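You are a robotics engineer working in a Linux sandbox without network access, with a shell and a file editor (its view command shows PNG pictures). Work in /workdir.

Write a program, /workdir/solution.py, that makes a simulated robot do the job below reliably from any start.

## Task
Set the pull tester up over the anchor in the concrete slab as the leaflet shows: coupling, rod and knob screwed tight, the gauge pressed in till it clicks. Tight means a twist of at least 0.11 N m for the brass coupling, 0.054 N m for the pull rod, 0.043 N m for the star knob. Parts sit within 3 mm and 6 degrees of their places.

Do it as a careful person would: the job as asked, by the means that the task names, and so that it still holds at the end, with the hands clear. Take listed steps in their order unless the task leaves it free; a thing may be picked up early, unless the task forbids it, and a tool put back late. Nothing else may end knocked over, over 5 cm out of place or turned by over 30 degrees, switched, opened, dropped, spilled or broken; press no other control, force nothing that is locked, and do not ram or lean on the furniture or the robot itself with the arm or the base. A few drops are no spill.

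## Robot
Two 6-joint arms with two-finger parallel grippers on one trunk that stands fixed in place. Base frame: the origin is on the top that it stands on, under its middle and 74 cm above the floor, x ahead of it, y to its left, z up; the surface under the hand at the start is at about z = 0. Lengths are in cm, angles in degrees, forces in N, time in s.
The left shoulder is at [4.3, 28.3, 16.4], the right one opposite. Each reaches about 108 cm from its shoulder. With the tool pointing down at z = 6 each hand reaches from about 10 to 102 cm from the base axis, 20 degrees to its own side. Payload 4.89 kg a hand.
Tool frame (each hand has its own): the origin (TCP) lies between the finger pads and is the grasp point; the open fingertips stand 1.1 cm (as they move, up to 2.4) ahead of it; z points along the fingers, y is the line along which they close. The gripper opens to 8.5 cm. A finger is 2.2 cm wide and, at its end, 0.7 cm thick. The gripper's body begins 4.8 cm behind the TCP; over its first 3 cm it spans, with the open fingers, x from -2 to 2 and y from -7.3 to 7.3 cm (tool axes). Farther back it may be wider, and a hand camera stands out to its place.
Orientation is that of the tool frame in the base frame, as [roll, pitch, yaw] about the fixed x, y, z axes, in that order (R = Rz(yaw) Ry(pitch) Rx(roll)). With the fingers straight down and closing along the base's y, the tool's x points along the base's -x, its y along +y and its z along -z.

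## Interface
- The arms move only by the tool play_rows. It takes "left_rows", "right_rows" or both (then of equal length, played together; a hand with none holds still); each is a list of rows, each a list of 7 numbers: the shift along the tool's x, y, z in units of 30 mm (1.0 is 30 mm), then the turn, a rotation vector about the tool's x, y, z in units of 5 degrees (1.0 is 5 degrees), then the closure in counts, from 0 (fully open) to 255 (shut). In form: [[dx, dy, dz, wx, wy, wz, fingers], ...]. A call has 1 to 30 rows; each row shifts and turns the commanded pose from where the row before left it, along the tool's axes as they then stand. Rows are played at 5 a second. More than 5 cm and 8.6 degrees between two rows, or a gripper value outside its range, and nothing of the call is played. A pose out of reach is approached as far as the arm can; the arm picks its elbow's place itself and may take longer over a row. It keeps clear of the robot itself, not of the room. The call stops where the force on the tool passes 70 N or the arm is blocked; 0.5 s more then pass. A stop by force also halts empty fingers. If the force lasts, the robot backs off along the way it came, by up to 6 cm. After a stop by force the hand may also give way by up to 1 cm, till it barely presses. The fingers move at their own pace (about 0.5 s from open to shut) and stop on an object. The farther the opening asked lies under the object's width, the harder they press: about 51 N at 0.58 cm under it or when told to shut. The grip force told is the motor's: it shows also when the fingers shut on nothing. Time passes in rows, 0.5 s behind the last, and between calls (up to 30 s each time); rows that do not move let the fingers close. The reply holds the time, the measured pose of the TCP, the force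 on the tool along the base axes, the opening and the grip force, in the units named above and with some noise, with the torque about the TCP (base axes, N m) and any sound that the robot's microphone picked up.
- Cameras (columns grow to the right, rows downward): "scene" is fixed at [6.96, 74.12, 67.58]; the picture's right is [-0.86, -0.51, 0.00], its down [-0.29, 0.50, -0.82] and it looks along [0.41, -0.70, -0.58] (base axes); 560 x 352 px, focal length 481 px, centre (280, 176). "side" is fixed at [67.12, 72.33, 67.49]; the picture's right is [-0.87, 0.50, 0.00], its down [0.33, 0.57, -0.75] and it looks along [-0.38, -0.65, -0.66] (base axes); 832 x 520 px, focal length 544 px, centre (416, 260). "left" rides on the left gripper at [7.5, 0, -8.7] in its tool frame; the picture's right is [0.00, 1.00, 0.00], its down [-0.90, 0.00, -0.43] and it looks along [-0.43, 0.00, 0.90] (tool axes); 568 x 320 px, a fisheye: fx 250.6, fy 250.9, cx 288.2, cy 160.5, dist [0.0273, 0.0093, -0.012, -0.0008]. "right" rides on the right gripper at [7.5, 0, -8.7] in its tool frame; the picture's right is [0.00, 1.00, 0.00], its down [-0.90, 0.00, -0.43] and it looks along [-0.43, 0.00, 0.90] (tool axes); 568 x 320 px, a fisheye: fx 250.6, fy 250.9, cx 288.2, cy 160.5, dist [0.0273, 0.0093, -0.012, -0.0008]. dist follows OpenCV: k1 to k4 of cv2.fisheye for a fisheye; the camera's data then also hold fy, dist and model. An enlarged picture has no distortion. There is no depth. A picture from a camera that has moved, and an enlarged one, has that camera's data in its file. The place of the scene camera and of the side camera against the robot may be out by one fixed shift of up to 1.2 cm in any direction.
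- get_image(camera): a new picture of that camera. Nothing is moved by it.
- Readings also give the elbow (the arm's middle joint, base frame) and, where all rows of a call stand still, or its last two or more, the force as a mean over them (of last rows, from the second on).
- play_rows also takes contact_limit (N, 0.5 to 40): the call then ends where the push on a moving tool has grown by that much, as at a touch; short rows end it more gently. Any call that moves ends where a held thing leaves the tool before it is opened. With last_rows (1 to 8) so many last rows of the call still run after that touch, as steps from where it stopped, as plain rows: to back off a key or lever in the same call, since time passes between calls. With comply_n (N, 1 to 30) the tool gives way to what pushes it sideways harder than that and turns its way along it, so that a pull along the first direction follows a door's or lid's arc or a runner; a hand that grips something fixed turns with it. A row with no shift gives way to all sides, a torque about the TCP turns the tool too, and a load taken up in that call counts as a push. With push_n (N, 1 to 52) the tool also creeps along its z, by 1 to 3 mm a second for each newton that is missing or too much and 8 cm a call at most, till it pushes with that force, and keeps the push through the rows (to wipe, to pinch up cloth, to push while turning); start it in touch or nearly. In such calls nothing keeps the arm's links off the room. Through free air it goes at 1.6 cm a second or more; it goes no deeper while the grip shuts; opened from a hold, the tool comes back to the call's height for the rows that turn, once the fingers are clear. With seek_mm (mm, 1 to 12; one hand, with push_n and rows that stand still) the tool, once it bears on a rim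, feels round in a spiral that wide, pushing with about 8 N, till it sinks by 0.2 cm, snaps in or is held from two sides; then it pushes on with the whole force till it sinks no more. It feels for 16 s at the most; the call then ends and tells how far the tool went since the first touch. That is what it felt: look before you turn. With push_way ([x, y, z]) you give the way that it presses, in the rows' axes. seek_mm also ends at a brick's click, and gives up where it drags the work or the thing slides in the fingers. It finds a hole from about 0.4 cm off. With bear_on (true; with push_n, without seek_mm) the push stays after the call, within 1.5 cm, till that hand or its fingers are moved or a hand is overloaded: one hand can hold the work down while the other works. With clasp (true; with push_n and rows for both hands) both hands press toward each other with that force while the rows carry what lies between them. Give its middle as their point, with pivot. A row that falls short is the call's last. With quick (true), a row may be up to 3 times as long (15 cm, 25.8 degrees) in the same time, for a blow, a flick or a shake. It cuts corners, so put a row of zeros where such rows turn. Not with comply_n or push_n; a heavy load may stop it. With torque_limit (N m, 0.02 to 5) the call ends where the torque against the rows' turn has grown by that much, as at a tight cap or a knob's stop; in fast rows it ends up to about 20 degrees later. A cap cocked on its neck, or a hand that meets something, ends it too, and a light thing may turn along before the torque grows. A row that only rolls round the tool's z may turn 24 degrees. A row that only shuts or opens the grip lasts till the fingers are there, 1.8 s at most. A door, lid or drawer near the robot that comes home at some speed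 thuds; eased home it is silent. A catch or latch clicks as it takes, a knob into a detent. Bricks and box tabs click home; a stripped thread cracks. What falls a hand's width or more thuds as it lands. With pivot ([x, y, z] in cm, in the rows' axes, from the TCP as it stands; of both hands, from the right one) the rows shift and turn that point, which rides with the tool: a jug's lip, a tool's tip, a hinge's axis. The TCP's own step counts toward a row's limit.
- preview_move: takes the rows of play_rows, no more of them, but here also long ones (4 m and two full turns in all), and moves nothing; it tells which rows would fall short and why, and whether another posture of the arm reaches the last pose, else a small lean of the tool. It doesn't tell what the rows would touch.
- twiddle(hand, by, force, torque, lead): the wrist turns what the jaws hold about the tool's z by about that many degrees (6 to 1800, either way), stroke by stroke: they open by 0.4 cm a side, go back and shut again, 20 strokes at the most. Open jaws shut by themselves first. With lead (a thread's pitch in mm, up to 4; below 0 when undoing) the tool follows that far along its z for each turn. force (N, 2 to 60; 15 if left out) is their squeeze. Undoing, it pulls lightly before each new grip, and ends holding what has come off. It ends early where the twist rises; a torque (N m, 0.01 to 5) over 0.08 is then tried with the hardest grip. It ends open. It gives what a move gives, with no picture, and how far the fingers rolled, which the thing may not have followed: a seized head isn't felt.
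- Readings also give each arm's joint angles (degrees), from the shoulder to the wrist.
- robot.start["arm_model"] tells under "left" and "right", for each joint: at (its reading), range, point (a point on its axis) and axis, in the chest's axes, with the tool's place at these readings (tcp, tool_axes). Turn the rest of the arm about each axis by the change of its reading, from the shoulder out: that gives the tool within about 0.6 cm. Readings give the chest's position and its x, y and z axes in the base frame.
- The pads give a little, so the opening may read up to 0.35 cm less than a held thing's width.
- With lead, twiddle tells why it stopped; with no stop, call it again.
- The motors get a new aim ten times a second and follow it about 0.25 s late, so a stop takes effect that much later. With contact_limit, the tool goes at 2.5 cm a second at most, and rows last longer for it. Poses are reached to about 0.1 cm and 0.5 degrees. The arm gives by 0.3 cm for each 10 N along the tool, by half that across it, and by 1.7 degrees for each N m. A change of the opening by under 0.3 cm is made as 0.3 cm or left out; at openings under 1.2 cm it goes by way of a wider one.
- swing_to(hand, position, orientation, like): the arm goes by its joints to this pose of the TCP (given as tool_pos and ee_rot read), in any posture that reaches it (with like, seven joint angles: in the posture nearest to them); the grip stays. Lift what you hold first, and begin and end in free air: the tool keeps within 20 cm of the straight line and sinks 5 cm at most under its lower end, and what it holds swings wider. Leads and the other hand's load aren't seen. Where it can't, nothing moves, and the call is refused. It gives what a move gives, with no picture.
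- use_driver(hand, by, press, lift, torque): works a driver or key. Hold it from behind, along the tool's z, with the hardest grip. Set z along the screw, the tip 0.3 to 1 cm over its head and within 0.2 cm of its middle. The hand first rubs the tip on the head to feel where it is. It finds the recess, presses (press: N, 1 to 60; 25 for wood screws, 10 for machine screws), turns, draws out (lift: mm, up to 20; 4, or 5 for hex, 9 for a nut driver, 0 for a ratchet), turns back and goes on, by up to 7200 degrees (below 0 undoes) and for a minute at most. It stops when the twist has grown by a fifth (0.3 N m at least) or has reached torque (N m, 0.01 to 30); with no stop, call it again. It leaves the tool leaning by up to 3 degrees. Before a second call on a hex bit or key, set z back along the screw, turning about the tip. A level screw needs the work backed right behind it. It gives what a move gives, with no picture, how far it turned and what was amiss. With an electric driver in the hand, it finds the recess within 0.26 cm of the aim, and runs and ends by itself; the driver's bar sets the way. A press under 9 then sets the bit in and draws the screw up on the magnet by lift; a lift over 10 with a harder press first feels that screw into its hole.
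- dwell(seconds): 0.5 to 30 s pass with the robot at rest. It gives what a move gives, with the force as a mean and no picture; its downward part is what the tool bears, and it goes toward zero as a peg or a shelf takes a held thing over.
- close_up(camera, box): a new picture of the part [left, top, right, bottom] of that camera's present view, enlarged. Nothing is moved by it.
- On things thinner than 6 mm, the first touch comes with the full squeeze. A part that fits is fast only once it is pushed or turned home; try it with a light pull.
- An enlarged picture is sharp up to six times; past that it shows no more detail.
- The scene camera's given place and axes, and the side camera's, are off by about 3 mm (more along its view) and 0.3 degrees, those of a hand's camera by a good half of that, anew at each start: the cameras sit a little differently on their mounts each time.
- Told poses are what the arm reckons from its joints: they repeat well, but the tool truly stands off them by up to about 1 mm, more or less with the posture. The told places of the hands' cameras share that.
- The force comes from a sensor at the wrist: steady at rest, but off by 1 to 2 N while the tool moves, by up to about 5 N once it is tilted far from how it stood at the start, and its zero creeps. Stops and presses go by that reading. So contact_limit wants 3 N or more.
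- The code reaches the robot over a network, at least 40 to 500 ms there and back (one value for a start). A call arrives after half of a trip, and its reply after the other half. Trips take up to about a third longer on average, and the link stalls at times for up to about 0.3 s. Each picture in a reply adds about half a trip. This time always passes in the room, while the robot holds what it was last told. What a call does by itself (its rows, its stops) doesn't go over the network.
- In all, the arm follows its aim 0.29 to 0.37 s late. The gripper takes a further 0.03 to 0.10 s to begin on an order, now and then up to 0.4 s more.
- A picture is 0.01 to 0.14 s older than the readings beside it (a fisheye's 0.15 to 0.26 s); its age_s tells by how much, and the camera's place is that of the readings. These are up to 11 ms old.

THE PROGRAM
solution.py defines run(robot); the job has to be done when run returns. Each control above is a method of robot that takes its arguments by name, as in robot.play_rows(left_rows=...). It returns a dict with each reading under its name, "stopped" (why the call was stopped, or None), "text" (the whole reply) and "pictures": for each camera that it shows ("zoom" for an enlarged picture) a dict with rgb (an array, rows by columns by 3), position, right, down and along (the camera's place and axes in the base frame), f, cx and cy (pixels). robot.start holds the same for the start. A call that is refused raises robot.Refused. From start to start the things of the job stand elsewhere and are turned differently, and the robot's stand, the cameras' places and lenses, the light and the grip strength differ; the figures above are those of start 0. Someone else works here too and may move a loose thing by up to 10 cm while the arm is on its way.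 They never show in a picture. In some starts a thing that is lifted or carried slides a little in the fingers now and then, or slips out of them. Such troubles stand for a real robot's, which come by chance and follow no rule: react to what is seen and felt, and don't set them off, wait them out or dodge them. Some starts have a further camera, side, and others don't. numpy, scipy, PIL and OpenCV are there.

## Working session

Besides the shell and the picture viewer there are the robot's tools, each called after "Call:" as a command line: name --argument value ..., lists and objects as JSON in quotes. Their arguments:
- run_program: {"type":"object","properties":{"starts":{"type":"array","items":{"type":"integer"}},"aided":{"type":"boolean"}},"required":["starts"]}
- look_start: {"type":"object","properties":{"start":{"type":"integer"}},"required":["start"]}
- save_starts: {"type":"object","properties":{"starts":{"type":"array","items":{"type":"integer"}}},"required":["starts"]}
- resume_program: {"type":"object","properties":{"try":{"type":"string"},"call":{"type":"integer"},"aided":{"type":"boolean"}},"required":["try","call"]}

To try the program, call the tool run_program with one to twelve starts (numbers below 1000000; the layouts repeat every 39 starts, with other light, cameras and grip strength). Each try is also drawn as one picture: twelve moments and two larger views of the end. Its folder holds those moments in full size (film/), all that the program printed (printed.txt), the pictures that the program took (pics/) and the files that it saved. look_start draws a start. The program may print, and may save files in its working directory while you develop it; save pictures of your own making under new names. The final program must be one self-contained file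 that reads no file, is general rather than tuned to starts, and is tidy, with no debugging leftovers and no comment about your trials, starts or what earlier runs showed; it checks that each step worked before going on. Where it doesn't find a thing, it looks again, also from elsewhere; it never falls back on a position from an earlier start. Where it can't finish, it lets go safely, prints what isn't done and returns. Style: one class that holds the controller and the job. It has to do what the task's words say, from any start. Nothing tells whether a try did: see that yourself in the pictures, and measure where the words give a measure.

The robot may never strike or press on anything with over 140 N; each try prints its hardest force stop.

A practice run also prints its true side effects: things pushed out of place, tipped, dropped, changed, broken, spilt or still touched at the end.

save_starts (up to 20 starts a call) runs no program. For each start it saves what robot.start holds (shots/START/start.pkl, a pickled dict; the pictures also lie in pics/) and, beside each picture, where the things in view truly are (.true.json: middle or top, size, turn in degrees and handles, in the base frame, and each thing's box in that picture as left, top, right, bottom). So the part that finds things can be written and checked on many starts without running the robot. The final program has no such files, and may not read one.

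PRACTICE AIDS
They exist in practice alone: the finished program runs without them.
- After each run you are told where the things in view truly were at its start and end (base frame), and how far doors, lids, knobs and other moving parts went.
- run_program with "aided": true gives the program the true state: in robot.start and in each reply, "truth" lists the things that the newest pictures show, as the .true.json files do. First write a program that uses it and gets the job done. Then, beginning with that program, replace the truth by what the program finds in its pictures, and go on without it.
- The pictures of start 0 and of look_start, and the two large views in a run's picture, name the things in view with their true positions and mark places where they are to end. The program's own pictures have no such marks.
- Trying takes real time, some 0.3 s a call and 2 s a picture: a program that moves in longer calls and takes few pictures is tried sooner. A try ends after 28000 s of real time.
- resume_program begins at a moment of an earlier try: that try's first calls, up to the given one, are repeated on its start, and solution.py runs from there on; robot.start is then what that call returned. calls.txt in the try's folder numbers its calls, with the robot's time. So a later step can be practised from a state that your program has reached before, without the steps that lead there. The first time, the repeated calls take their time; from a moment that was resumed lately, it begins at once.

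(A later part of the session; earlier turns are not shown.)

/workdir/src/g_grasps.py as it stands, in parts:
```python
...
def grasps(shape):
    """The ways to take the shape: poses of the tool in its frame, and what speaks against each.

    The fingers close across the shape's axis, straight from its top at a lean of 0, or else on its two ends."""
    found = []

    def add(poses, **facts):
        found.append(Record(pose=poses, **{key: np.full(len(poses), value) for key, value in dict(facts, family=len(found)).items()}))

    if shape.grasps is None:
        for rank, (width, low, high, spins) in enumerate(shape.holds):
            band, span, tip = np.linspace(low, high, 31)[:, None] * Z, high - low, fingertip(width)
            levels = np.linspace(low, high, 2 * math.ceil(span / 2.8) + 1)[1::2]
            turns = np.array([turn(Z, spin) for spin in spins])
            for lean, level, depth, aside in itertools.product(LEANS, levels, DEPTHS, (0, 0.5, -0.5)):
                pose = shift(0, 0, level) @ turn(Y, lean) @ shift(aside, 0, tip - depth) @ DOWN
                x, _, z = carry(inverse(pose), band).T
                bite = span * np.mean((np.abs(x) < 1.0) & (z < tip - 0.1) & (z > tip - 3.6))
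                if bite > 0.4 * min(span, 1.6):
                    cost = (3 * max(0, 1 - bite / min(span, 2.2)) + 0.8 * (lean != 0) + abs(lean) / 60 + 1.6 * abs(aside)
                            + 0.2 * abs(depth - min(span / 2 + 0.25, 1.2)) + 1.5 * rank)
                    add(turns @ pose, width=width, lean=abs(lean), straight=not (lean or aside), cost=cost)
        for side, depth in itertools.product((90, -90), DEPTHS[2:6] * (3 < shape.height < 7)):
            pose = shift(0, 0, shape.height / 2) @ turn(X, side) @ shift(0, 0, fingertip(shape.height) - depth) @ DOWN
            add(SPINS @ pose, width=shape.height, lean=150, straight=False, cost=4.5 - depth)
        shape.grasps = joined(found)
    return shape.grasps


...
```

```bash
cd /workdir; sed -i 's/DEPTHS\[2:6\] \* (3 < shape.height < 7))/DEPTHS[2:6] if 3 < shape.height < 7 else ())/' src/g_grasps.py; cat src/a_geometry.py src/b_shapes.py src/c_models.py
```

```text
"""Sets the pull tester up over the anchor, in the leaflet's order.

Lengths are in cm, angles in degrees, forces in N. A pose is a 4 x 4 matrix. The parts are found by
fitting models of them to the edges in the hand cameras' pictures; the same models keep the arms clear.
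"""
import functools
import heapq
import itertools
import math
from types import SimpleNamespace as Record

import cv2
import numpy as np
from scipy.sparse.csgraph import dijkstra
from scipy.spatial.transform import Rotation

# ---------------------------------------------------------------------------------------- geometry

X, Y, Z = np.eye(3)


def dot(a, b):
    return np.sum(a * b, -1)


def length(v):
    return np.sqrt(dot(v, v))


def unit(v):
    v = np.asarray(v, float)
    return v / np.maximum(length(v), 1e-12)[..., None]


def heading(degrees):
    return np.array([math.cos(math.radians(degrees)), math.sin(math.radians(degrees)), 0.0])


def bearing_of(v):
    return math.degrees(math.atan2(v[1], v[0]))


def between(a, b):
    return math.degrees(math.acos(np.clip(unit(a) @ unit(b), -1, 1)))


def wrapped(degrees, period=360):
    return (degrees + period / 2) % period - period / 2


def frame(axes, origin=(0, 0, 0)):
    pose = np.eye(4)
    pose[:3, :3], pose[:3, 3] = axes, origin
    return pose


def shift(*by):
    return frame(np.eye(3), np.hstack(by))


def turn(axis, degrees):
    return frame(cv2.Rodrigues(unit(axis) * math.radians(degrees))[0])


def nudge(step):
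    """The pose of a small step: a shift, then a rotation vector in radians."""
    return frame(cv2.Rodrigues(np.array(step[3:6], float))[0], step[:3])


def step_of(pose):
    return np.hstack([pose[:3, 3], Rotation.from_matrix(pose[:3, :3]).as_rotvec()])


def inverse(pose):
    return frame(pose[:3, :3].T, -pose[:3, :3].T @ pose[:3, 3])


def carry(pose, points):
    return np.asarray(points, float) @ pose[:3, :3].T + pose[:3, 3]


def aligned(a, b):
    """The least rotation that takes direction a to direction b."""
    axis = np.cross(a, b)
    if length(axis) < 1e-6:
        axis = np.cross(a, X if abs(a[0]) < 0.9 else Y)
    return turn(axis, between(a, b))


def about(point, rotation):
    return shift(point) @ rotation @ shift(-np.asarray(point))


def tilt_of(pose):
    return between(pose[:3, 2], Z)


def upright(origin, yaw=0.0):
    return shift(origin) @ turn(Z, yaw)


# ------------------------------------------------------------------------------------------ shapes

STEEL, BRASS, ORANGE, BLUE, BLACK, WHITE, WOOD, STONE = range(8)
SIGHTS = np.array([math.sqrt(1 - z * z) * heading(137.5 * i) + z * Z for i, z in enumerate(np.linspace(0.995, -0.995, 150))])


def tube(radius, low, high, hole=0.0, at=(0, 0)):
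    """A solid as (pose, half sizes, hole); a tube has a y size of 0."""
    return shift(at, (low + high) / 2), (radius, 0.0, (high - low) / 2), hole


def block(xs, ys, zs, pose=np.eye(4)):
    spans = np.array([xs, ys, zs], float)
    return pose @ shift(spans.mean(1)), np.abs(spans[:, 1] - spans[:, 0]) / 2, 0.0


def pack(solids):
    poses, halves, holes = zip(*solids)
    return Record(pose=np.array(poses), half=np.array(halves, float), hole=np.array(holes, float))


def placed(solids, pose):
    return Record(pose=pose @ solids.pose, half=solids.half, hole=solids.hole)


def chosen(record, keep):
    return Record(**{key: value[keep] for key, value in vars(record).items()})


def joined(records):
    return Record(**{key: np.concatenate([vars(r)[key] for r in records]) for key in vars(records[0])})


def into(solids, points):
    """Points in the frame of each solid, as (solid, point, xyz)."""
    return (points[None] - solids.pose[:, None, :3, 3]) @ solids.pose[:, :3, :3]


def distances(solids, points):
    """Signed distance from each solid to each point."""
    local = into(solids, points)
    over = np.abs(local) - solids.half[:, None]
    ring = solids.half[:, 1] == 0
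    radius = np.hypot(local[ring, :, 0], local[ring, :, 1])
    hole = np.where(solids.hole[ring] > 0, solids.hole[ring], -99)
    over[ring, :, 0] = np.maximum(radius - solids.half[ring, :1], hole[:, None] - radius)
    over[ring, :, 1] = -99
    return length(np.maximum(over, 0)) + np.minimum(over.max(-1), 0)


def distance(solids, points):
    return distances(solids, points).min(0, initial=99.0)


def cover(solids, points, eye, skin=0.03):
    """For each point, the share of its way to the eye at which that way leaves the last solid; 0 if it is free."""
    if not len(solids.hole) or not len(points):
        return np.zeros(len(points))
    start = into(solids, points)
    ray = into(solids, eye[None]) - start
    ray[np.abs(ray) < 1e-9] = 1e-9
    half = np.maximum(solids.half - skin, 0.01)[:, None]
    ring = solids.half[:, 1] == 0
    half[ring, :, 1] = half[ring, :, 0]
    a, b = (-half - start) / ray, (half - start) / ray
    enter, leave = np.minimum(a, b).max(-1).clip(0), np.maximum(a, b).min(-1).clip(None, 1)
    flat, way = start[ring, :, :2], ray[ring, :, :2]
    rate = dot(way, way)
    nearest = -dot(flat, way) / rate
    miss = dot(flat, flat) - nearest ** 2 * rate
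    outer = np.sqrt(np.maximum(half[ring, :, 0] ** 2 - miss, 0) / rate)
    hole = np.where(solids.hole[ring] > 0, solids.hole[ring] + skin, 0)[:, None]
    inner = np.sqrt(np.maximum(hole ** 2 - miss, 0) / rate)
    enter[ring], leave[ring] = np.maximum(enter[ring], nearest - outer), np.minimum(leave[ring], nearest + outer)
    blocked = leave > enter
    blocked[ring] &= (enter[ring] < nearest - inner) | (leave[ring] > nearest + inner)
    return (leave * blocked).max(0)


def hidden(solids, points, eye, skin=0.03):
    return cover(solids, points, eye, skin) > 0


def loft(outlines, colours, closed=False, spacing=0.2, trust=1.0):
    """Edge and face samples of the surface that runs through a row of counterclockwise outlines."""
    here = np.array(outlines, float)
    there = np.roll(here, -1, 0)
    ahead, beyond = np.roll(here, -1, 1), np.roll(there, -1, 1)
    twice = np.cross(beyond - here, there - ahead)
    normal, area = unit(twice), length(twice) / 2
    level = np.broadcast_to(np.arange(len(here))[:, None], area.shape)
    real = (level < len(here) - 1) | closed
    edges = []
    for start, end, other, keep in ((here, ahead, np.roll(normal, 1, 0), real & np.roll(real, 1, 0)),
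                                    (here, there, np.roll(normal, 1, 1), real)):
        start, way, first, second = start[keep], (end - start)[keep], normal[keep], other[keep]
        count = np.ceil(length(way) / spacing).astype(int).clip(1)
        owner = np.repeat(np.arange(len(count)), count)
        along = (np.arange(len(owner)) - (np.cumsum(count) - count)[owner] + 0.5) / count[owner]
        bend = dot(np.cross(second, first), unit(way)) * (-1 if end is ahead else 1)
        edges.append(chosen(Record(at=start[owner] + along[:, None] * way[owner], way=unit(way)[owner],
                                   first=first[owner], second=second[owner], bend=bend[owner],
                                   size=(length(way) / count)[owner] * trust), np.abs(bend[owner]) > 1e-3))
    random = np.random.default_rng(0)
    odds = (area * real).ravel()
    pick = random.choice(area.size, min(400, int(odds.sum() / spacing ** 2 / 3) + 8), p=odds / odds.sum())
    u, v = random.uniform(0.1, 0.9, (2, len(pick), 1))
    a, b, c, d = (corner.reshape(-1, 3)[pick] for corner in (here, ahead, there, beyond))
    faces = Record(at=(a + u * (b - a)) * (1 - v) + (c + u * (d - c)) * v, normal=normal.reshape(-1, 3)[pick],
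                   colour=np.resize(colours, len(here))[level.ravel()[pick]])
    return joined(edges), faces


def lathe(profile, colours, at=(0, 0), lobes=(), **options):
    """A turned piece. The profile (radius, height) runs from the bottom's middle round to the top's."""
    steps = 72 if lobes or max(r for r, _ in profile) > 1.4 else 36
    angle = np.arange(steps) * 2 * np.pi / steps
    outlines, solids = [], []
    for index, (radius, height) in enumerate(profile):
        radius = max(radius, 1e-3) + (lobes[index] * np.cos(6 * angle) if lobes else 0)
        outlines.append(np.stack([at[0] + radius * np.cos(angle), at[1] + radius * np.sin(angle),
                                  np.full(steps, height)], 1))
    hole = min(r for r, _ in profile)
    least = [(r - (lobes[i] if lobes else 0), z) for i, (r, z) in enumerate(profile)]
    for (r0, z0), (r1, z1) in zip(least, least[1:]):
        if z1 > z0 and min(r0, r1) > hole + 0.05:
            low = solids[-1][0][2, 3] - 0.06 + solids[-1][1][2] if solids and min(r0, r1) < solids[-1][1][0] else z0
            solids.append(tube(min(r0, r1), low, z1, hole, at))
    return *loft(outlines, colours, hole > 0, **options), solids


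def prism(outline, low, high, colour, **options):
    outline = np.array(outline, float)
    middle = outline * 1e-3 + outline.mean(0) * (1 - 1e-3)
    levels = ((middle, low), (outline, low), (outline, high), (middle, high))
    return loft([np.column_stack([ring, np.full(len(ring), z)]) for ring, z in levels], colour, **options)


def bar(xs, ys, zs, colour, **options):
    corners = [(xs[0], ys[0]), (xs[1], ys[0]), (xs[1], ys[1]), (xs[0], ys[1])]
    return *prism(corners, *zs, colour, **options), [block(xs, ys, zs)]


def bore(radius, low, high, at, colour):
    """The rims of a hole."""
    profile = [(radius + 0.1, high), (radius, high), (radius, low), (radius + 0.1, low)]
    return *lathe(profile, colour, at)[:2], []


def moved(piece, pose):
    edges, faces, solids = piece
    edges, faces, axes = Record(**vars(edges)), Record(**vars(faces)), pose[:3, :3].T
    edges.at, faces.at, faces.normal = carry(pose, edges.at), carry(pose, faces.at), faces.normal @ axes
    edges.way, edges.first, edges.second = edges.way @ axes, edges.first @ axes, edges.second @ axes
    return edges, faces, [(pose @ where, half, hole) for where, half, hole in solids]


def model(*pieces, extra=(), holds=(), **facts):
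    edges, faces = joined([p[0] for p in pieces]), joined([p[1] for p in pieces])
    solids = pack([solid for p in pieces for solid in p[2]] + list(extra))
    edges, faces = (chosen(samples, distance(solids, samples.at) > -0.05) for samples in (edges, faces))
    low, high = edges.at.min(0), edges.at.max(0)
    middle = np.array([facts.pop('middle_x', 0.0), 0.0, (low[2] + high[2]) / 2])
    cells = np.unique(np.round(edges.at / 0.45), axis=0, return_index=True)[1]
    corners = np.unique(np.argmax(edges.at @ SIGHTS.T, 0))
    return Record(edges=edges, faces=faces, solids=solids, middle=middle, height=high[2], hull=edges.at[cells],
                  corners=edges.at[corners[np.unique(np.round(edges.at[corners] / 0.5), axis=0, return_index=True)[1]]],
                  radius=length(edges.at - middle).max(), holds=holds, stencils=None, grasps=None, **facts)



SOCKET_CIRCLE = 5.4
SLAB_TOP = 6.6
PLATE_TOP = 7.0
SOCKET_TOP = 8.5
STUD_TOP = 7.87
PORT = 6.6
FLOOR_TOP = 1.4
PEG = (0.8, -6.6)
ROD_HOLE = (7.8, 7.6)
BASES = ('slab', 'rod_holder', 'leg_holder')
PARTS = ('bridge', 'cell', 'knob', 'gauge', 'coupling', 'rod', 'washer', 'bearing', 'leg', 'leg', 'leg')


def holder(deep, wide, rail, top, holes):
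    return [bar((-deep, deep - 0.01), (0.01 - wide, wide - 0.01), (0, FLOOR_TOP), WOOD, spacing=0.5),
            bar((rail, deep), (-wide, wide), (0, top), WOOD, spacing=0.5),
            *(bore(radius, FLOOR_TOP, top, at, WOOD) for radius, at in holes)]


def build_models():
    """Each thing's shape. It looks the same every period degrees (0: all round), and lies on its side tilted by side.

    holds are the bands that the fingers can take: width, from which height to which, and at which turns."""
    every = range(0, 360, 15)
    spokes = [turn(Z, angle) for angle in (0, 120, 240)]
    half_round = [(SOCKET_CIRCLE + 1.15 * math.cos(a), 1.15 * math.sin(a)) for a in np.linspace(-np.pi / 2, np.pi / 2, 13)]
    spoke = (*prism([(1.5, -1.15)] + half_round + [(1.5, 1.15)], 0, 1.0, ORANGE),
             [block((0.8, SOCKET_CIRCLE - 0.53), (-1.15, 1.15), (0, 1.0)), tube(1.15, 0, 1.0, 0.53, (SOCKET_CIRCLE, 0))])
    socket = lathe([(0.92, PLATE_TOP), (1.38, PLATE_TOP), (1.38, SOCKET_TOP), (1.08, SOCKET_TOP), (0.92, SOCKET_TOP - 0.16)],
                   BLACK, (SOCKET_CIRCLE, 0))
    bracket = [bar((-3.9, 3.9), (9.4, 12.2), (0, 0.35), BLACK, spacing=0.5, trust=0.1),
               bar((-3.9, 3.9), (9.4, 9.75), (0.35, 3.3), BLACK, spacing=0.5, trust=0.1)]
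    board = shift(-9.65, 0, 0.15) @ turn(Y, 30)
    return dict(
        slab=model(
            bar((-9.4, 9.4), (-9.4, 9.4), (0, SLAB_TOP), STONE, spacing=0.5, trust=0.1),
            lathe([(2.4, SLAB_TOP), (7.18, SLAB_TOP), (7.18, PLATE_TOP), (2.4, PLATE_TOP)], STEEL, trust=0.5),
            lathe([(0, SLAB_TOP), (0.8, SLAB_TOP), (0.8, SLAB_TOP + 0.2), (0.6, SLAB_TOP + 0.2), (0.6, STUD_TOP - 0.19),
                   (0.43, STUD_TOP), (0, STUD_TOP)], STEEL),
            *(moved(socket, s) for s in spokes), *(moved(b, turn(Z, a)) for b in bracket for a in (0, 180)),
            extra=[tube(0.75, 0, 1.1, 0, (x, y)) for x in (-2.2, 2.2) for y in (-11.1, 11.1)], period=360),
        rod_holder=model(*holder(10.2, 10.6, 5.2, 2.8, [(0.53, (7.8, -3.0)), (0.65, ROD_HOLE)]),
                         extra=[tube(1.0, 1.3, 2.3, 0, PEG), tube(0.55, 2.2, 3.3, 0, PEG)], period=360),
        leg_holder=model(*holder(9.8, 7.8, 4.6, 3.0, [(0.97, (7.2, y)) for y in (-5.2, 0, 5.2)]), period=360),
        leaflet=model(moved(bar((0, 0.3), (-21, 21), (0, 30.5), WHITE, spacing=1.0), board),
                      extra=[block((0.3, 4), (-21, 21), (2, 28), board), block((-3, 9.7), (-21, 21), (0, 10)),
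                             block((2.5, 9.7), (-21, 21), (10, 20))], period=360),
        coupling=model(
            lathe([(0.6, 0.12), (0.72, 0), (1.52, 0), (1.6, 0.08), (1.6, 0.42), (1.52, 0.5), (1.3, 0.5), (1.3, 3.3),
                   (1.2, 3.4), (0.72, 3.4), (0.6, 3.28)], BRASS), period=0, side=96, holds=[(2.6, 0.6, 3.3, every)]),
        rod=model(
            lathe([(0, 0), (0.45, 0), (0.58, 0.15), (0.58, 1.0), (0.92, 1.0), (1.0, 1.08), (1.0, 2.12), (0.92, 2.2),
                   (0.58, 2.2), (0.51, 6.85), (0.58, 6.9), (0.58, 10.45), (0.42, 10.65), (0, 10.65)], STEEL),
            period=0, side=93, holds=[(1.16, 6.9, 10.4, every)]),
        leg=model(
            lathe([(0, 0), (0.75, 0), (0.9, 0.15), (0.9, 5.45), (0.5, 5.45), (0.5, 6.1), (0.3, 6.35), (0, 6.35)], STEEL),
            period=0, side=90, holds=[(1.8, 0.2, 5.4, every)]),
        bridge=model(
            lathe([(0.65, 0), (2.45, 0), (2.45, 1.0), (2.2, 1.0), (2.2, 2.12), (2.12, 2.2), (0.65, 2.2)], ORANGE),
            *(moved(spoke, s) for s in spokes),
            *(moved(bore(0.53, 0, 1.0, (SOCKET_CIRCLE, 0), ORANGE), s) for s in spokes), period=120, side=90,
            holds=[(4.4, 1.0, 2.1, every)]),
        cell=model(
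            lathe([(0.68, 0), (2.4, 0), (2.5, 0.1), (2.5, 2.7), (2.4, 2.8), (0.68, 2.8)], BLUE),
            bar((2.3, PORT - 0.7), (-0.67, 0.67), (0.85, 2.08), STEEL),
            lathe([(0.46, 0.58), (1.0, 0.58), (1.0, 2.5), (0.65, 2.5), (0.46, 2.27)], BRASS, (PORT, 0)),
            period=360, middle_x=2.55, side=90, holds=[(5.0, 0.1, 2.7, every)]),
        bearing=model(
            lathe([(0.66, 0.09), (0.75, 0), (1.6, 0), (1.6, 0.35), (1.5, 0.35), (1.5, 0.75), (1.6, 0.75), (1.6, 1.1),
                   (0.75, 1.1), (0.66, 1.01)], [STEEL] * 4 + [BRASS] + [STEEL] * 5), period=0, side=90,
            holds=[(3.2, 0, 1.1, every)]),
        washer=model(lathe([(0.66, 0), (1.5, 0), (1.5, 0.3), (0.66, 0.3)], BLACK), period=0, side=90,
                     holds=[(3.0, 0, 0.3, every)]),
        knob=model(
            lathe([(0.6, 0), (1.3, 0), (1.3, 1.2), (2.35, 1.4), (2.55, 1.6), (2.55, 2.85), (2.3, 3.1), (0.6, 3.1)], BLACK,
                  lobes=(0, 0, 0, 0.23, 0.25, 0.25, 0.225, 0)),
            extra=[tube(0.55, 1.55, 2.9, 0, 2.22 * heading(a)[:2]) for a in range(0, 360, 60)], period=60,
            side=90, holds=[(5.05, 1.6, 2.85, range(0, 360, 60)), (5.6, 1.6, 2.85, range(30, 360, 60))]),
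        gauge=model(
            lathe([(0, 0), (0.32, 0), (0.45, 0.15), (0.45, 1.2), (0.75, 1.2), (0.75, 2.0), (2.3, 2.0), (2.47, 2.2),
                   (2.47, 3.85), (2.35, 4.0), (2.2, 4.0), (0, 4.0)], [BRASS] * 5 + [STEEL] * 5 + [WHITE]),
            period=0, side=90, holds=[(4.94, 2.2, 3.85, every)]))
```

```bash
cd /workdir; cat src/e_arms.py src/m_motion.py
```

```text
# -------------------------------------------------------------------------------------------- arms

HANDS = ('right', 'left')
OTHER = dict(zip(HANDS, HANDS[::-1]))
MIRROR = {'right': np.eye(4), 'left': np.diag([1.0, -1.0, 1.0, 1.0])}
ROOT = np.array([6.0, -42.0, 16.4])
UPPER, FORE, ASIDE, WRIST, REACH = 42.5, 39.2, 13.4, 10.0, 24.2
LIMITS = np.array([[-160, -88, 12, -60, 18, -168], [160, 105, 157, 265, 162, 168]], float)
LINK_RADII = (6.5, 5.6, 6.4, 4.6, 4.6, 4.6, 4.5)
LINK_BALLS = (4, 9, 4, 10, 4, 4, 4)
CAMERA = frame(np.array([[0, 1, 0], [-0.903, 0, -0.43], [-0.43, 0, 0.903]]).T, (7.5, 0, -8.7))
DOWN = turn(Y, 180)
OPEN = 8.5


def forward(hand, joints):
    """The tool's poses, and the two ends of each link, for rows of joint angles."""
    a = np.radians(np.atleast_2d(joints)).T[:, :, None]
    out = np.cos(a[0]) * X + np.sin(a[0]) * Y
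    side = np.cross(Z, out)
    pitch = a[1] + a[2] - a[3] + np.pi / 2
    upper, fore, link, square = (np.sin(t) * out + np.cos(t) * Z for t in (a[1], a[1] + a[2], pitch, pitch + np.pi / 2))
    z = square * np.sin(a[4]) + side * np.cos(a[4])
    x = -link * np.cos(a[5]) - np.cross(z, link) * np.sin(a[5])
    elbow = ROOT + UPPER * upper
    first = elbow + FORE * fore
    second = first + ASIDE * side
    third = second + WRIST * link
    tools = np.tile(np.eye(4), (len(z), 1, 1))
    tools[:, :3] = np.stack([x, np.cross(z, x), z, third + REACH * z], -1)
    links = np.array([(ROOT + 0 * side, ROOT + 15.5 * side), (ROOT + 13.8 * side, elbow + 13.8 * side),
                      (elbow + 15.5 * side, elbow - side), (elbow + 0.7 * side, first + 0.7 * side),
                      (first - 1.5 * side, second), (second - 1.5 * link, third), (third - 1.5 * z, third + 8 * z)])
    return MIRROR[hand] @ tools @ MIRROR[hand], links.transpose(2, 0, 1, 3) @ MIRROR[hand][:3, :3]


def solve(hand, tools):
    """Joint angles for each tool pose, with the elbow up; NaN where there are none."""
    tools = MIRROR[hand] @ np.reshape(tools, (-1, 4, 4)) @ MIRROR[hand]
    x, z = tools[:, :3, 0], tools[:, :3, 2]
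    wrist = tools[:, :3, 3] - REACH * z - ROOT
    with np.errstate(invalid='ignore', divide='ignore'):
        swing = np.arctan2(wrist[:, 1], wrist[:, 0]) - np.arcsin(ASIDE / np.hypot(wrist[:, 0], wrist[:, 1]))
        out = np.cos(swing)[:, None] * X + np.sin(swing)[:, None] * Y
        pitch = np.arctan2(dot(z, out), z[:, 2]) % (2 * np.pi) - np.pi / 2
        link = np.sin(pitch)[:, None] * out + np.cos(pitch)[:, None] * Z
        r, h = dot(wrist, out) - WRIST * np.sin(pitch), wrist[:, 2] - WRIST * np.cos(pitch)
        elbow = np.arccos((r * r + h * h - UPPER ** 2 - FORE ** 2) / (2 * UPPER * FORE))
        lift = np.arctan2(r, h) - np.arctan2(FORE * np.sin(elbow), UPPER + FORE * np.cos(elbow))
        joints = np.degrees(np.stack([swing, lift, elbow, lift + elbow + np.pi / 2 - pitch,
                                      np.arccos(dot(z, np.cross(Z, out))),
                                      np.arctan2(-dot(x, np.cross(z, link)), -dot(x, link))], -1))
    joints[:, 0] = wrapped(joints[:, 0])
    joints[~np.all((joints >= LIMITS[0]) & (joints <= LIMITS[1]), 1)] = np.nan
    return joints


def fingertip(width):
    """How far the fingertips stand ahead of the TCP at this opening."""
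    return min(2.35, math.sqrt(5.7 ** 2 - (width / 2 - 0.5) ** 2) - 3.24)


def finger_solids(width):
    half, tip = width / 2, fingertip(width)
    spans = [(1.1, (half, half + 0.7), (tip - 3.75, tip)), (0.75, (half + 0.7, half + 1.35), (tip - 4.4, tip - 0.65)),
             (1.9, (half + 0.2, half + 1.5), (tip - 5.0, tip - 3.7)), (1.35, (half + 1.5, half + 3.25), (tip - 5.6, tip - 4.3)),
             (2.0, (2.2, max(half + 3.25, 6.8)), (-9.2, tip - 5.6))]
    return [block((-x, x), side * np.array(ys), zs) for x, ys, zs in spans for side in (1, -1)] + [
        block((-1.9, 1.9), (-2.2, 2.2), (-9.2, -4.85))]


def hand_solids(width):
    return finger_solids(width) + [tube(3.8, -15, -8.6), block((-5.5, -3), (-1.7, 1.7), (-12.2, -8.3)),
                                   block((3.5, 9.9), (-1.3, 1.3), (-11.8, -8.0))]


def skin(solids):
    """Points that cover the surfaces of the solids, closer on the thin ones."""
    points = []
    for pose, half, hole in solids:
        box = np.array([half[0], half[1] or half[0], half[2]])
        spacing = np.clip(1.3 * box.min(), 0.55, 1.6)
        grid = np.stack(np.meshgrid(*(np.linspace(-1, 1, math.ceil(2 * h / spacing) + 1) for h in box)), -1).reshape(-1, 3)
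        grid = grid[np.abs(grid).max(1) > 0.999]
        if not half[1]:
            grid[:, :2] = unit(grid[:, :2]) * np.abs(grid[:, :2]).max(1, keepdims=True)
            grid = grid[length(grid[:, :2]) * box[0] >= hole]
        points.append(carry(pose, grid * box))
    return np.vstack(points)


@functools.lru_cache
def hand_skin(tenths):
    return skin(hand_solids(tenths / 10))


@functools.lru_cache
def hand_corners(tenths):
    return hand_skin(tenths)[np.unique(np.argmax(hand_skin(tenths) @ SIGHTS.T, 0))]


def rod_between(start, end, radius):
    pose = shift((start + end) / 2) @ aligned(Z, end - start)
    return pose, (radius, 0.0, length(end - start) / 2 + 0.7 * radius), 0.0


def link_solids(hand, joints):
    return pack([rod_between(*ends, radius) for ends, radius in zip(forward(hand, joints)[1][0], LINK_RADII)])


def link_balls(links):
    """Centres (row, ball, xyz) and radii of balls that fill the links."""
    centres = [links[:, i, :1] + np.linspace(0, 1, n)[:, None] * (links[:, i, 1:] - links[:, i, :1])
               for i, n in enumerate(LINK_BALLS)]
    return np.concatenate(centres, 1), np.repeat(LINK_RADII, LINK_BALLS)


def gaps(bodies, points, radii=0.0, horizon=3.0):
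    """For each row of points, the least gap to any of the bodies, up to the horizon."""
    flat, radii = points.reshape(-1, 3), np.broadcast_to(radii, points.shape[:-1]).ravel()
    least, pad = np.full(len(flat), horizon), horizon + radii.max()
    for solids in bodies:
        extent = (np.abs(solids.pose[:, :3, :3]) @ np.where(solids.half > 0, solids.half, solids.half[:, :1])[..., None])[..., 0]
        low, high = (solids.pose[:, :3, 3] - extent).min(0) - pad, (solids.pose[:, :3, 3] + extent).max(0) + pad
        near = np.nonzero((flat[:, 2] < high[2]) & (flat[:, 0] > low[0]) & (flat[:, 0] < high[0])
                          & (flat[:, 1] > low[1]) & (flat[:, 1] < high[1]))[0]
        least[near] = np.minimum(least[near], distance(solids, flat[near]) - radii[near])
    return least.reshape(len(points), -1).min(1)


def spread(poses, points):
    """The points as each of the poses carries them."""
    return points @ poses[:, :3, :3].transpose(0, 2, 1) + poses[:, None, :3, 3]


def line(start, end, step=4.0):
    """Poses from start (left out) to end, a row apart."""
    way = step_of(inverse(start) @ end)
    count = max(1, math.ceil(max(length(way[:3]) / step, math.degrees(length(way[3:])) / (2 * step))))
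    return np.array([start @ nudge(way * (i + 1) / count) for i in range(count)])


def sweep(hand, corners):
    """Joint angles along straight lines through the corners (the first left out), a row apart."""
    rows = []
    for start, end in zip(corners, corners[1:]):
        tools = forward(hand, np.linspace(start, end, 21))[0]
        steps = np.linalg.inv(tools[:-1]) @ tools[1:]
        turns = np.degrees(Rotation.from_matrix(steps[:, :3, :3]).magnitude())
        effort = np.cumsum(np.hstack([0, np.maximum(length(steps[:, :3, 3]) / 4.4, turns / 7.8)
                                      .clip(np.abs(end - start).max() / 200 + 1e-6)]))
        shares = np.interp(np.linspace(0, effort[-1], math.ceil(effort[-1]) + 1)[1:], effort, np.linspace(0, 1, 21))
        rows.append(start + shares[:, None] * (end - start))
    return np.vstack(rows)


FIXTURES = [pack([tube(7.7, 0, 10.5, 0, ROOT[:2] * (1, side)), tube(6.3, 10, 23.5, 0, ROOT[:2] * (1, side))]) for side in (1, -1)] + [
    pack([tube(5.3, 0, 8.2), block((-12, 6.8), (-2.8, 2.8), (7.8, 11.7))]),
    pack([rod_between(np.array(a, float), np.array(b, float), 2.6)
          for a, b in (((0, 0, 11), (-19, 0, 75)), ((-19, 0, 75), (0, 0, 105)))])]


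# --------------------------------------------------------------------------------------------- job

PARKS = np.array([(swing, lift, lift + 90 + bend, 90 + 2 * lift + bend, 90, 0) for swing in (0, 30, -25, 60, 90)
                  for lift, bend in ((-20, 0), (-5, -40))], float)
ROOMY = 2.0
PATIENCE = 12000
OVER_ALL, OVER_PARTS, OVER_TABLE = 29.0, 12.0, 8.0
SURE, SEEN = 0.62, 0.45
BERTHS = dict(rod=shift(ROD_HOLE, 1.8), washer=shift(PEG, 2.3))
REVERSIBLE = ('bearing', 'washer')
SPARES, SLIGHT = (1.3, 0.8), 0.9
STEPS_OUT = np.array([0, 0.25, 0.8, 1.5, 2.5, 3.7, 5, 6.5, 8, 10, 12, 14, 16, 18, 20])

# In the leaflet's order: each part's height in its seat, and how far over that it first meets it and may come to rest.
SEATS = dict(coupling=(6.8, 1.1, 0.95), rod=(9.2, 1.1, 1.6), leg=(7.0, 1.45, 0.4), bridge=(12.45, 7.4, 0.3),
             cell=(14.62, 5.25, 0.4), bearing=(17.42, 2.45, 0.7), washer=(18.52, 1.35, 0.7), knob=(18.85, 1.1, 1.5),
             gauge=(15.8, 1.3, 1.0))
TWISTS = dict(coupling=0.22, rod=0.12, knob=0.1)
PITCH, FIRST_TURN = 0.175, 150


def place_of(poses, costs=0.0, entry=0.0, slack=0.6, above=0.0, twist=0):
    """Where a thing may be put: it is let go at most above over one of the poses, or screwed on by the twist first."""
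    return Record(poses=poses, costs=costs, entry=entry, slack=slack, above=above, twist=twist)


def closure_for(width):
    return int(np.clip(round(255 * (1 - (width - 0.05) / OPEN)), 0, 255))


def clicked(reply):
    return any(sound in line for line in reply['text'].splitlines() if 'heard' in line for sound in ('snap', 'click'))


def middle_of(thing):
    return carry(thing.pose, thing.shape.middle)


def name_of(thing):
    return thing.kind.replace('_', ' ')


class PullTesterJob:
    def __init__(self, robot):
        self.robot, self.state = robot, robot.start
        self.shapes = build_models()
        self.random = np.random.default_rng(0)
        self.things = [Record(kind=kind, shape=self.shapes[kind], pose=None, last=None, fast=False, deliveries=0)
                       for kind in (*BASES, 'leaflet', *PARTS)]
        self.slab, self.rod_holder = self.things[:2]
        self.offset = dict.fromkeys(HANDS, np.zeros(3))
        self.closure = dict.fromkeys(HANDS, 0)
        self.load = dict.fromkeys(HANDS)
        self.mount = dict.fromkeys(HANDS, np.eye(4))
        far, right = table_corner([robot.start['pictures'][camera] for camera in ('scene', *HANDS)])
        self.floor = OVER_ALL
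        self.active = 'right'
        self.aim, self.failures = None, []
        self.room = np.array([[-28.0, right - 0.5, 0.0], [far + 0.5, 75.0, 130.0]])

    # ------------------------------------------------------------------------------------ readings

    def tool(self, hand):
        axes = Rotation.from_euler('xyz', self.state[hand + '_ee_rot'], degrees=True).as_matrix()
        return frame(axes, self.state[hand + '_tool_pos'] + self.offset[hand])

    def joints(self, hand):
        return np.delete(np.array(self.state[hand + '_joint angles'], float), 2)

    def width(self, hand):
        return float(np.clip(self.state[hand + '_width'], 0, OPEN))

    def force(self, hand):
        return np.array(self.state.get(hand + '_mean force', self.state[hand + '_force']), float)

    # ----------------------------------------------------------------------------------- clearance

    def known(self, without=()):
        apart = [id(thing) for thing in (*without, *self.load.values())]
        return [thing for thing in self.things if id(thing) not in apart and thing.pose is not None]

    def bodies(self, without=()):
        return [placed(thing.shape.solids, thing.pose) for thing in self.known(without)]

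    def world(self, without=()):
        return joined([NOTHING, *self.bodies(without)])

    def arm_bodies(self, hand, joints=None):
        joints = self.joints(hand) if joints is None else joints
        tool, load = forward(hand, joints)[0][0], self.load[hand]
        return [link_solids(hand, joints), placed(pack(hand_solids(self.width(hand))), tool)] + (
            [placed(load.shape.solids, tool @ load.grip)] if load else [])

    def hand_points(self, hand):
        points, load = hand_skin(round(10 * self.width(hand))), self.load[hand]
        return np.vstack([points, carry(load.grip, load.shape.hull)]) if load else points

    def room_gaps(self, points, radii=0.0):
        return (np.minimum(points - self.room[0], self.room[1] - points).min(-1) - radii).min(1)

    def hand_gaps(self, tools, points, without=(), horizon=3.0):
        points = spread(tools, points)
        return np.min([gaps(self.bodies(without) + FIXTURES, points, 0.0, horizon), self.room_gaps(points),
                       points[..., 2].min(1) - self.floor], 0)

    def link_gaps(self, hand, joints, width=OPEN):
        """What the links keep from the things and the room, and the arm from the robot's body, beyond the least they need."""
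        tools, links = forward(hand, joints)
        balls, radii = link_balls(links)
        around = np.minimum(gaps(self.bodies(), balls[:, 3:], radii[3:], 4.0), self.room_gaps(balls[:, 3:], radii[3:]))
        fixtures = [solids for index, solids in enumerate(FIXTURES) if index != HANDS.index(hand)]
        grip = spread(tools, hand_corners(round(10 * width)))
        own = length(grip[:, :, None] - balls[:, None, :27]) - radii[:27] - np.repeat([1.8, 3.1], [4, 23])
        folded = length(balls[:, 27:, None] - balls[:, None, :13]) - radii[27:, None] - radii[:13]
        body = np.min([gaps(fixtures, balls[:, 3:], radii[3:], 4.0) - 2.5, gaps(FIXTURES[:2], grip) - 1.7,
                       own.min((1, 2)), folded.min((1, 2)) - 2], 0)
        return np.minimum(around - 0.5, 4 * body)

    def arms_gaps(self, hand, joints, other=None):
        """What this arm keeps from the other, beyond the least it needs."""
        tools, links = forward(hand, joints)
        bodies = self.arm_bodies(OTHER[hand], other)
        return np.minimum(gaps(bodies, *link_balls(links), 12.0),
                          gaps(bodies, spread(tools, self.hand_points(hand)[::4]), 0.0, 12.0)) - 2.5

    def clearance(self, hand, joints, alone=False):
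        least = np.minimum(self.link_gaps(hand, joints), self.hand_gaps(forward(hand, joints)[0], self.hand_points(hand)))
        return least if alone else np.minimum(least, self.arms_gaps(hand, joints))

    # -------------------------------------------------------------------------------------- motion

    def play(self, hand, poses, still=2, **options):
        """Plays a row to each pose and then the still rows; returns why it stopped early, if it did."""
        poses, rows = [self.tool(hand), *poses], []
        for before, after in zip(poses, poses[1:]):
            step = step_of(inverse(before) @ after)
            rows.append([*(step[:3] / 3).tolist(), *(np.degrees(step[3:]) / 5).tolist(), self.closure[hand]])
        rows += [[0] * 6 + [self.closure[hand]]] * still
        for first in range(0, len(rows), 30):
            self.state = self.robot.play_rows(**{hand + '_rows': rows[first:first + 30]}, **options)
            if self.state['stopped']:
                return self.state['stopped']
        return None

    def glide(self, hand, pose, step=3.0, **options):
        return self.play(hand, line(self.tool(hand), pose, step), **options)

    def set_fingers(self, hand, width):
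        self.closure[hand] = closure_for(width)
        self.play(hand, [], 2)
        return self.width(hand)

    def route(self, hand, goal):
        """Rows of joint angles that lead clear of everything to the goal, by way of random postures if need be; or None."""
        start = self.joints(hand)
        ends = forward(hand, [start, goal])[0]
        margins = np.minimum(self.clearance(hand, [start, goal]), ROOMY) - 0.2

        def free(rows):
            away = length(forward(hand, rows)[0][:, None, :3, 3] - ends[:, :3, 3])
            return self.clearance(hand, rows) >= np.minimum((margins + 0.1 * away).min(1), ROOMY - 0.2)

        def clear(a, b):
            rows = np.linspace(a, b, 2 * len(sweep(hand, [a, b])) + 1)
            return all(free(rows[first::4]).all() for first in (2, 0, 1, 3) if first < len(rows))

        if clear(start, goal):
            return sweep(hand, [start, goal])
        shifts = [rise * Z + aside * self.random.normal(size=3) for aside in (0, 3, 5, 7) for rise in (5, 10, 16, 22, 29)]
        spreads = self.random.uniform(0.2, 1, (90, 1)) * self.random.normal((0, -12, -12, -12, 0, 0), (30, 20, 30, 25, 10, 25), (90, 6))
        vias = np.vstack([solve(hand, [shift(by) @ ends for by in shifts]), np.linspace(start, goal, 90) + spreads])
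        vias = vias[np.all((vias >= LIMITS[0]) & (vias <= LIMITS[1]), 1)]
        nodes = np.vstack([start, goal, vias[free(vias)]])
        places = forward(hand, nodes)[0][:, :3, 3]
        swings, heights = np.abs(nodes[:, None] - nodes).max(2), places[:, None, 2] + places[:, 2]
        costs = (length(places[:, None] - places) + swings / 5) * (1 + heights / 100) + (swings / 30) ** 2 + 2
        passed = set()
        for _ in range(400):
            onward, path = dijkstra(costs, indices=1, return_predecessors=True)[1], [0]
            while path[-1] != 1:
                path.append(onward[path[-1]])
                if path[-1] < 0:
                    return None
            for a, b in zip(path, path[1:]):
                if (a, b) not in passed and not clear(nodes[a], nodes[b]):
                    costs[a, b] = costs[b, a] = np.inf
                    break
                passed.add((a, b))
            else:
                return sweep(hand, nodes[path])
        return None

    def follow(self, hand, rows):
        tools = forward(hand, rows)[0]
        stopped = self.play(hand, tools)
        miss = step_of(inverse(tools[-1]) @ self.tool(hand))
        if self.load[hand] and not self.holds(hand):
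            raise RuntimeError(f'the {name_of(self.load[hand])} slipped out of the fingers')
        if stopped or length(miss[:3]) > 0.6 or length(miss[3:]) > 0.04:
            raise RuntimeError(f'the {hand} arm did not get where it was sent')

    def go(self, hand, goal):
        """Takes the arm to these joint angles if there is a free way, and says whether there was."""
        rows = self.route(hand, goal) if self.clearance(hand, goal)[0] > 0 else None
        if rows is not None:
            self.follow(hand, rows)
        return rows is not None

    def make_way(self, hand, needed, sights):
        """Parks the other arm where it leaves this one room for the needed joint angles, and hides none of the sights."""
        other, eye = OTHER[hand], (forward(hand, needed[-1])[0][0] @ CAMERA)[:3, 3]

        def room(park):
            return min(self.arms_gaps(hand, needed, park).min(), 9) - 4 * hidden(link_solids(other, park), sights, eye, -2).any()

        now = room(self.joints(other))
        if now < 7:
            parks = [park for park in PARKS if self.clearance(other, park)[0] > 1 and room(park) > now + 1]
            any(self.go(other, park) for park in sorted(parks, key=room, reverse=True)[:3])

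    def travel(self, hand, pose, then=(), sights=np.zeros((0, 3)), insist=True):
        """Takes the tool to the pose; then names further poses that the other arm must leave room for."""
        goal, further = solve(hand, pose)[0], solve(hand, then)
        if np.isnan(goal).any() or np.isnan(further).any():
            raise RuntimeError(f'a place is out of the {hand} arm\'s reach')
        for untangle in (False, True)[:1 + insist]:
            for arm in (hand, OTHER[hand], hand) * untangle:
                any(self.go(arm, park) for park in PARKS[:2])
            self.make_way(hand, np.vstack([np.linspace(self.joints(hand), goal, 6), further]), sights)
            if self.arms_gaps(hand, np.vstack([goal, further])).min() > 0 and self.go(hand, goal):
                self.active = hand
                return
        raise RuntimeError(f'the {hand} arm has no free way')

    # ------------------------------------------------------------------------------------- looking

    def blockers(self, hand):
        """The robot's solids that may stand in the view of this hand's camera."""
        return joined([placed(pack(finger_solids(self.width(hand) - 0.1)), self.tool(hand)), *FIXTURES,
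                       chosen(link_solids(hand, self.joints(hand)), slice(4)), *self.arm_bodies(OTHER[hand])])

    def snap(self, hand, point, radius):
        """An enlarged picture, by this hand's camera, of what lies within the radius of the point."""
        lens = self.robot.start['pictures'][hand]
        local = carry(inverse(self.tool(hand) @ CAMERA), point)
        middle = lens_pixels(lens, local)
        half = np.clip(lens['f'] * math.atan2(radius, length(local)), 47, 150)
        middle = np.clip(middle, half, np.array(lens['rgb'].shape[1::-1]) - half)
        box = np.round(np.hstack([middle - half, middle + half])).astype(int).tolist()
        picture = self.robot.close_up(camera=hand, box=box)['pictures']['zoom']
        view = make_view(picture, self.tool(hand) @ CAMERA @ self.mount[hand], self.blockers(hand))
        view.hand, view.tool = hand, self.tool(hand)
        return view

    def behold(self, point, radius, away, slant, hands=HANDS, unlike=(), facing=None, thing=None):
        """A picture of the point from about that far away and that slant, and not from where the unlike ones are."""
        rays = np.array([Z] + [unit(Z + math.tan(math.radians(ring)) * heading(angle))
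                               for ring in (9, 18, 27, 36, 46) for angle in range(0, 360, 30)])
        eyes = np.vstack([point + rays * away * scale for scale in (1, 1.35)])
        costs = np.repeat([0, 2.0], len(rays)) + np.tile(np.abs(np.degrees(np.arccos(rays[:, 2])) - slant) / 9, 2)
        for view in unlike:
            costs += 12 * np.maximum(0.65 - length(unit(eyes - point) - unit(view.pose[:3, 3] - point)), 0)
        marks = carry(thing.pose, thing.shape.hull[::len(thing.shape.hull) // 16 + 1]) if thing else point[None]
        world = joined(self.bodies([thing]) + FIXTURES)
        world = world if thing else chosen(world, distances(world, marks)[:, 0] > 0.8)
        costs += 7 * np.array([hidden(world, marks, eye).mean() for eye in eyes])
        facings = np.tile([heading(angle) for angle in range(0, 360, 30)], (len(eyes), 1))
        eyes, costs = np.repeat(eyes, 12, 0), np.repeat(costs, 12)
        tools = gaze(eyes, point, facings)
        costs += 3 * (1 + tools[:, 2, 2]) + (0 if facing is None else 8 * (1 - facings @ facing))
        options = []
        for hand in hands:
            joints = solve(hand, tools)
            effort = costs + np.abs(joints - self.joints(hand)).max(1) / 70 + 1.5 * (hand != self.active)
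            options += [(effort[i], hand, i, joints[i]) for i in np.nonzero(~np.isnan(effort))[0]]
        failures = 0
        for _, hand, index, joints in sorted(options, key=lambda option: option[:3]):
            if (hidden(chosen(link_solids(hand, joints), slice(4)), point[None], eyes[index], -1.5)[0]
                    or self.link_gaps(hand, joints)[0] < 1 or self.clearance(hand, joints, alone=True)[0] < ROOMY):
                continue
            try:
                self.travel(hand, tools[index], sights=point[None], insist=failures == 3)
                return self.snap(hand, point, radius)
            except RuntimeError:
                failures += 1
                if failures == 4:
                    break
        return None
```

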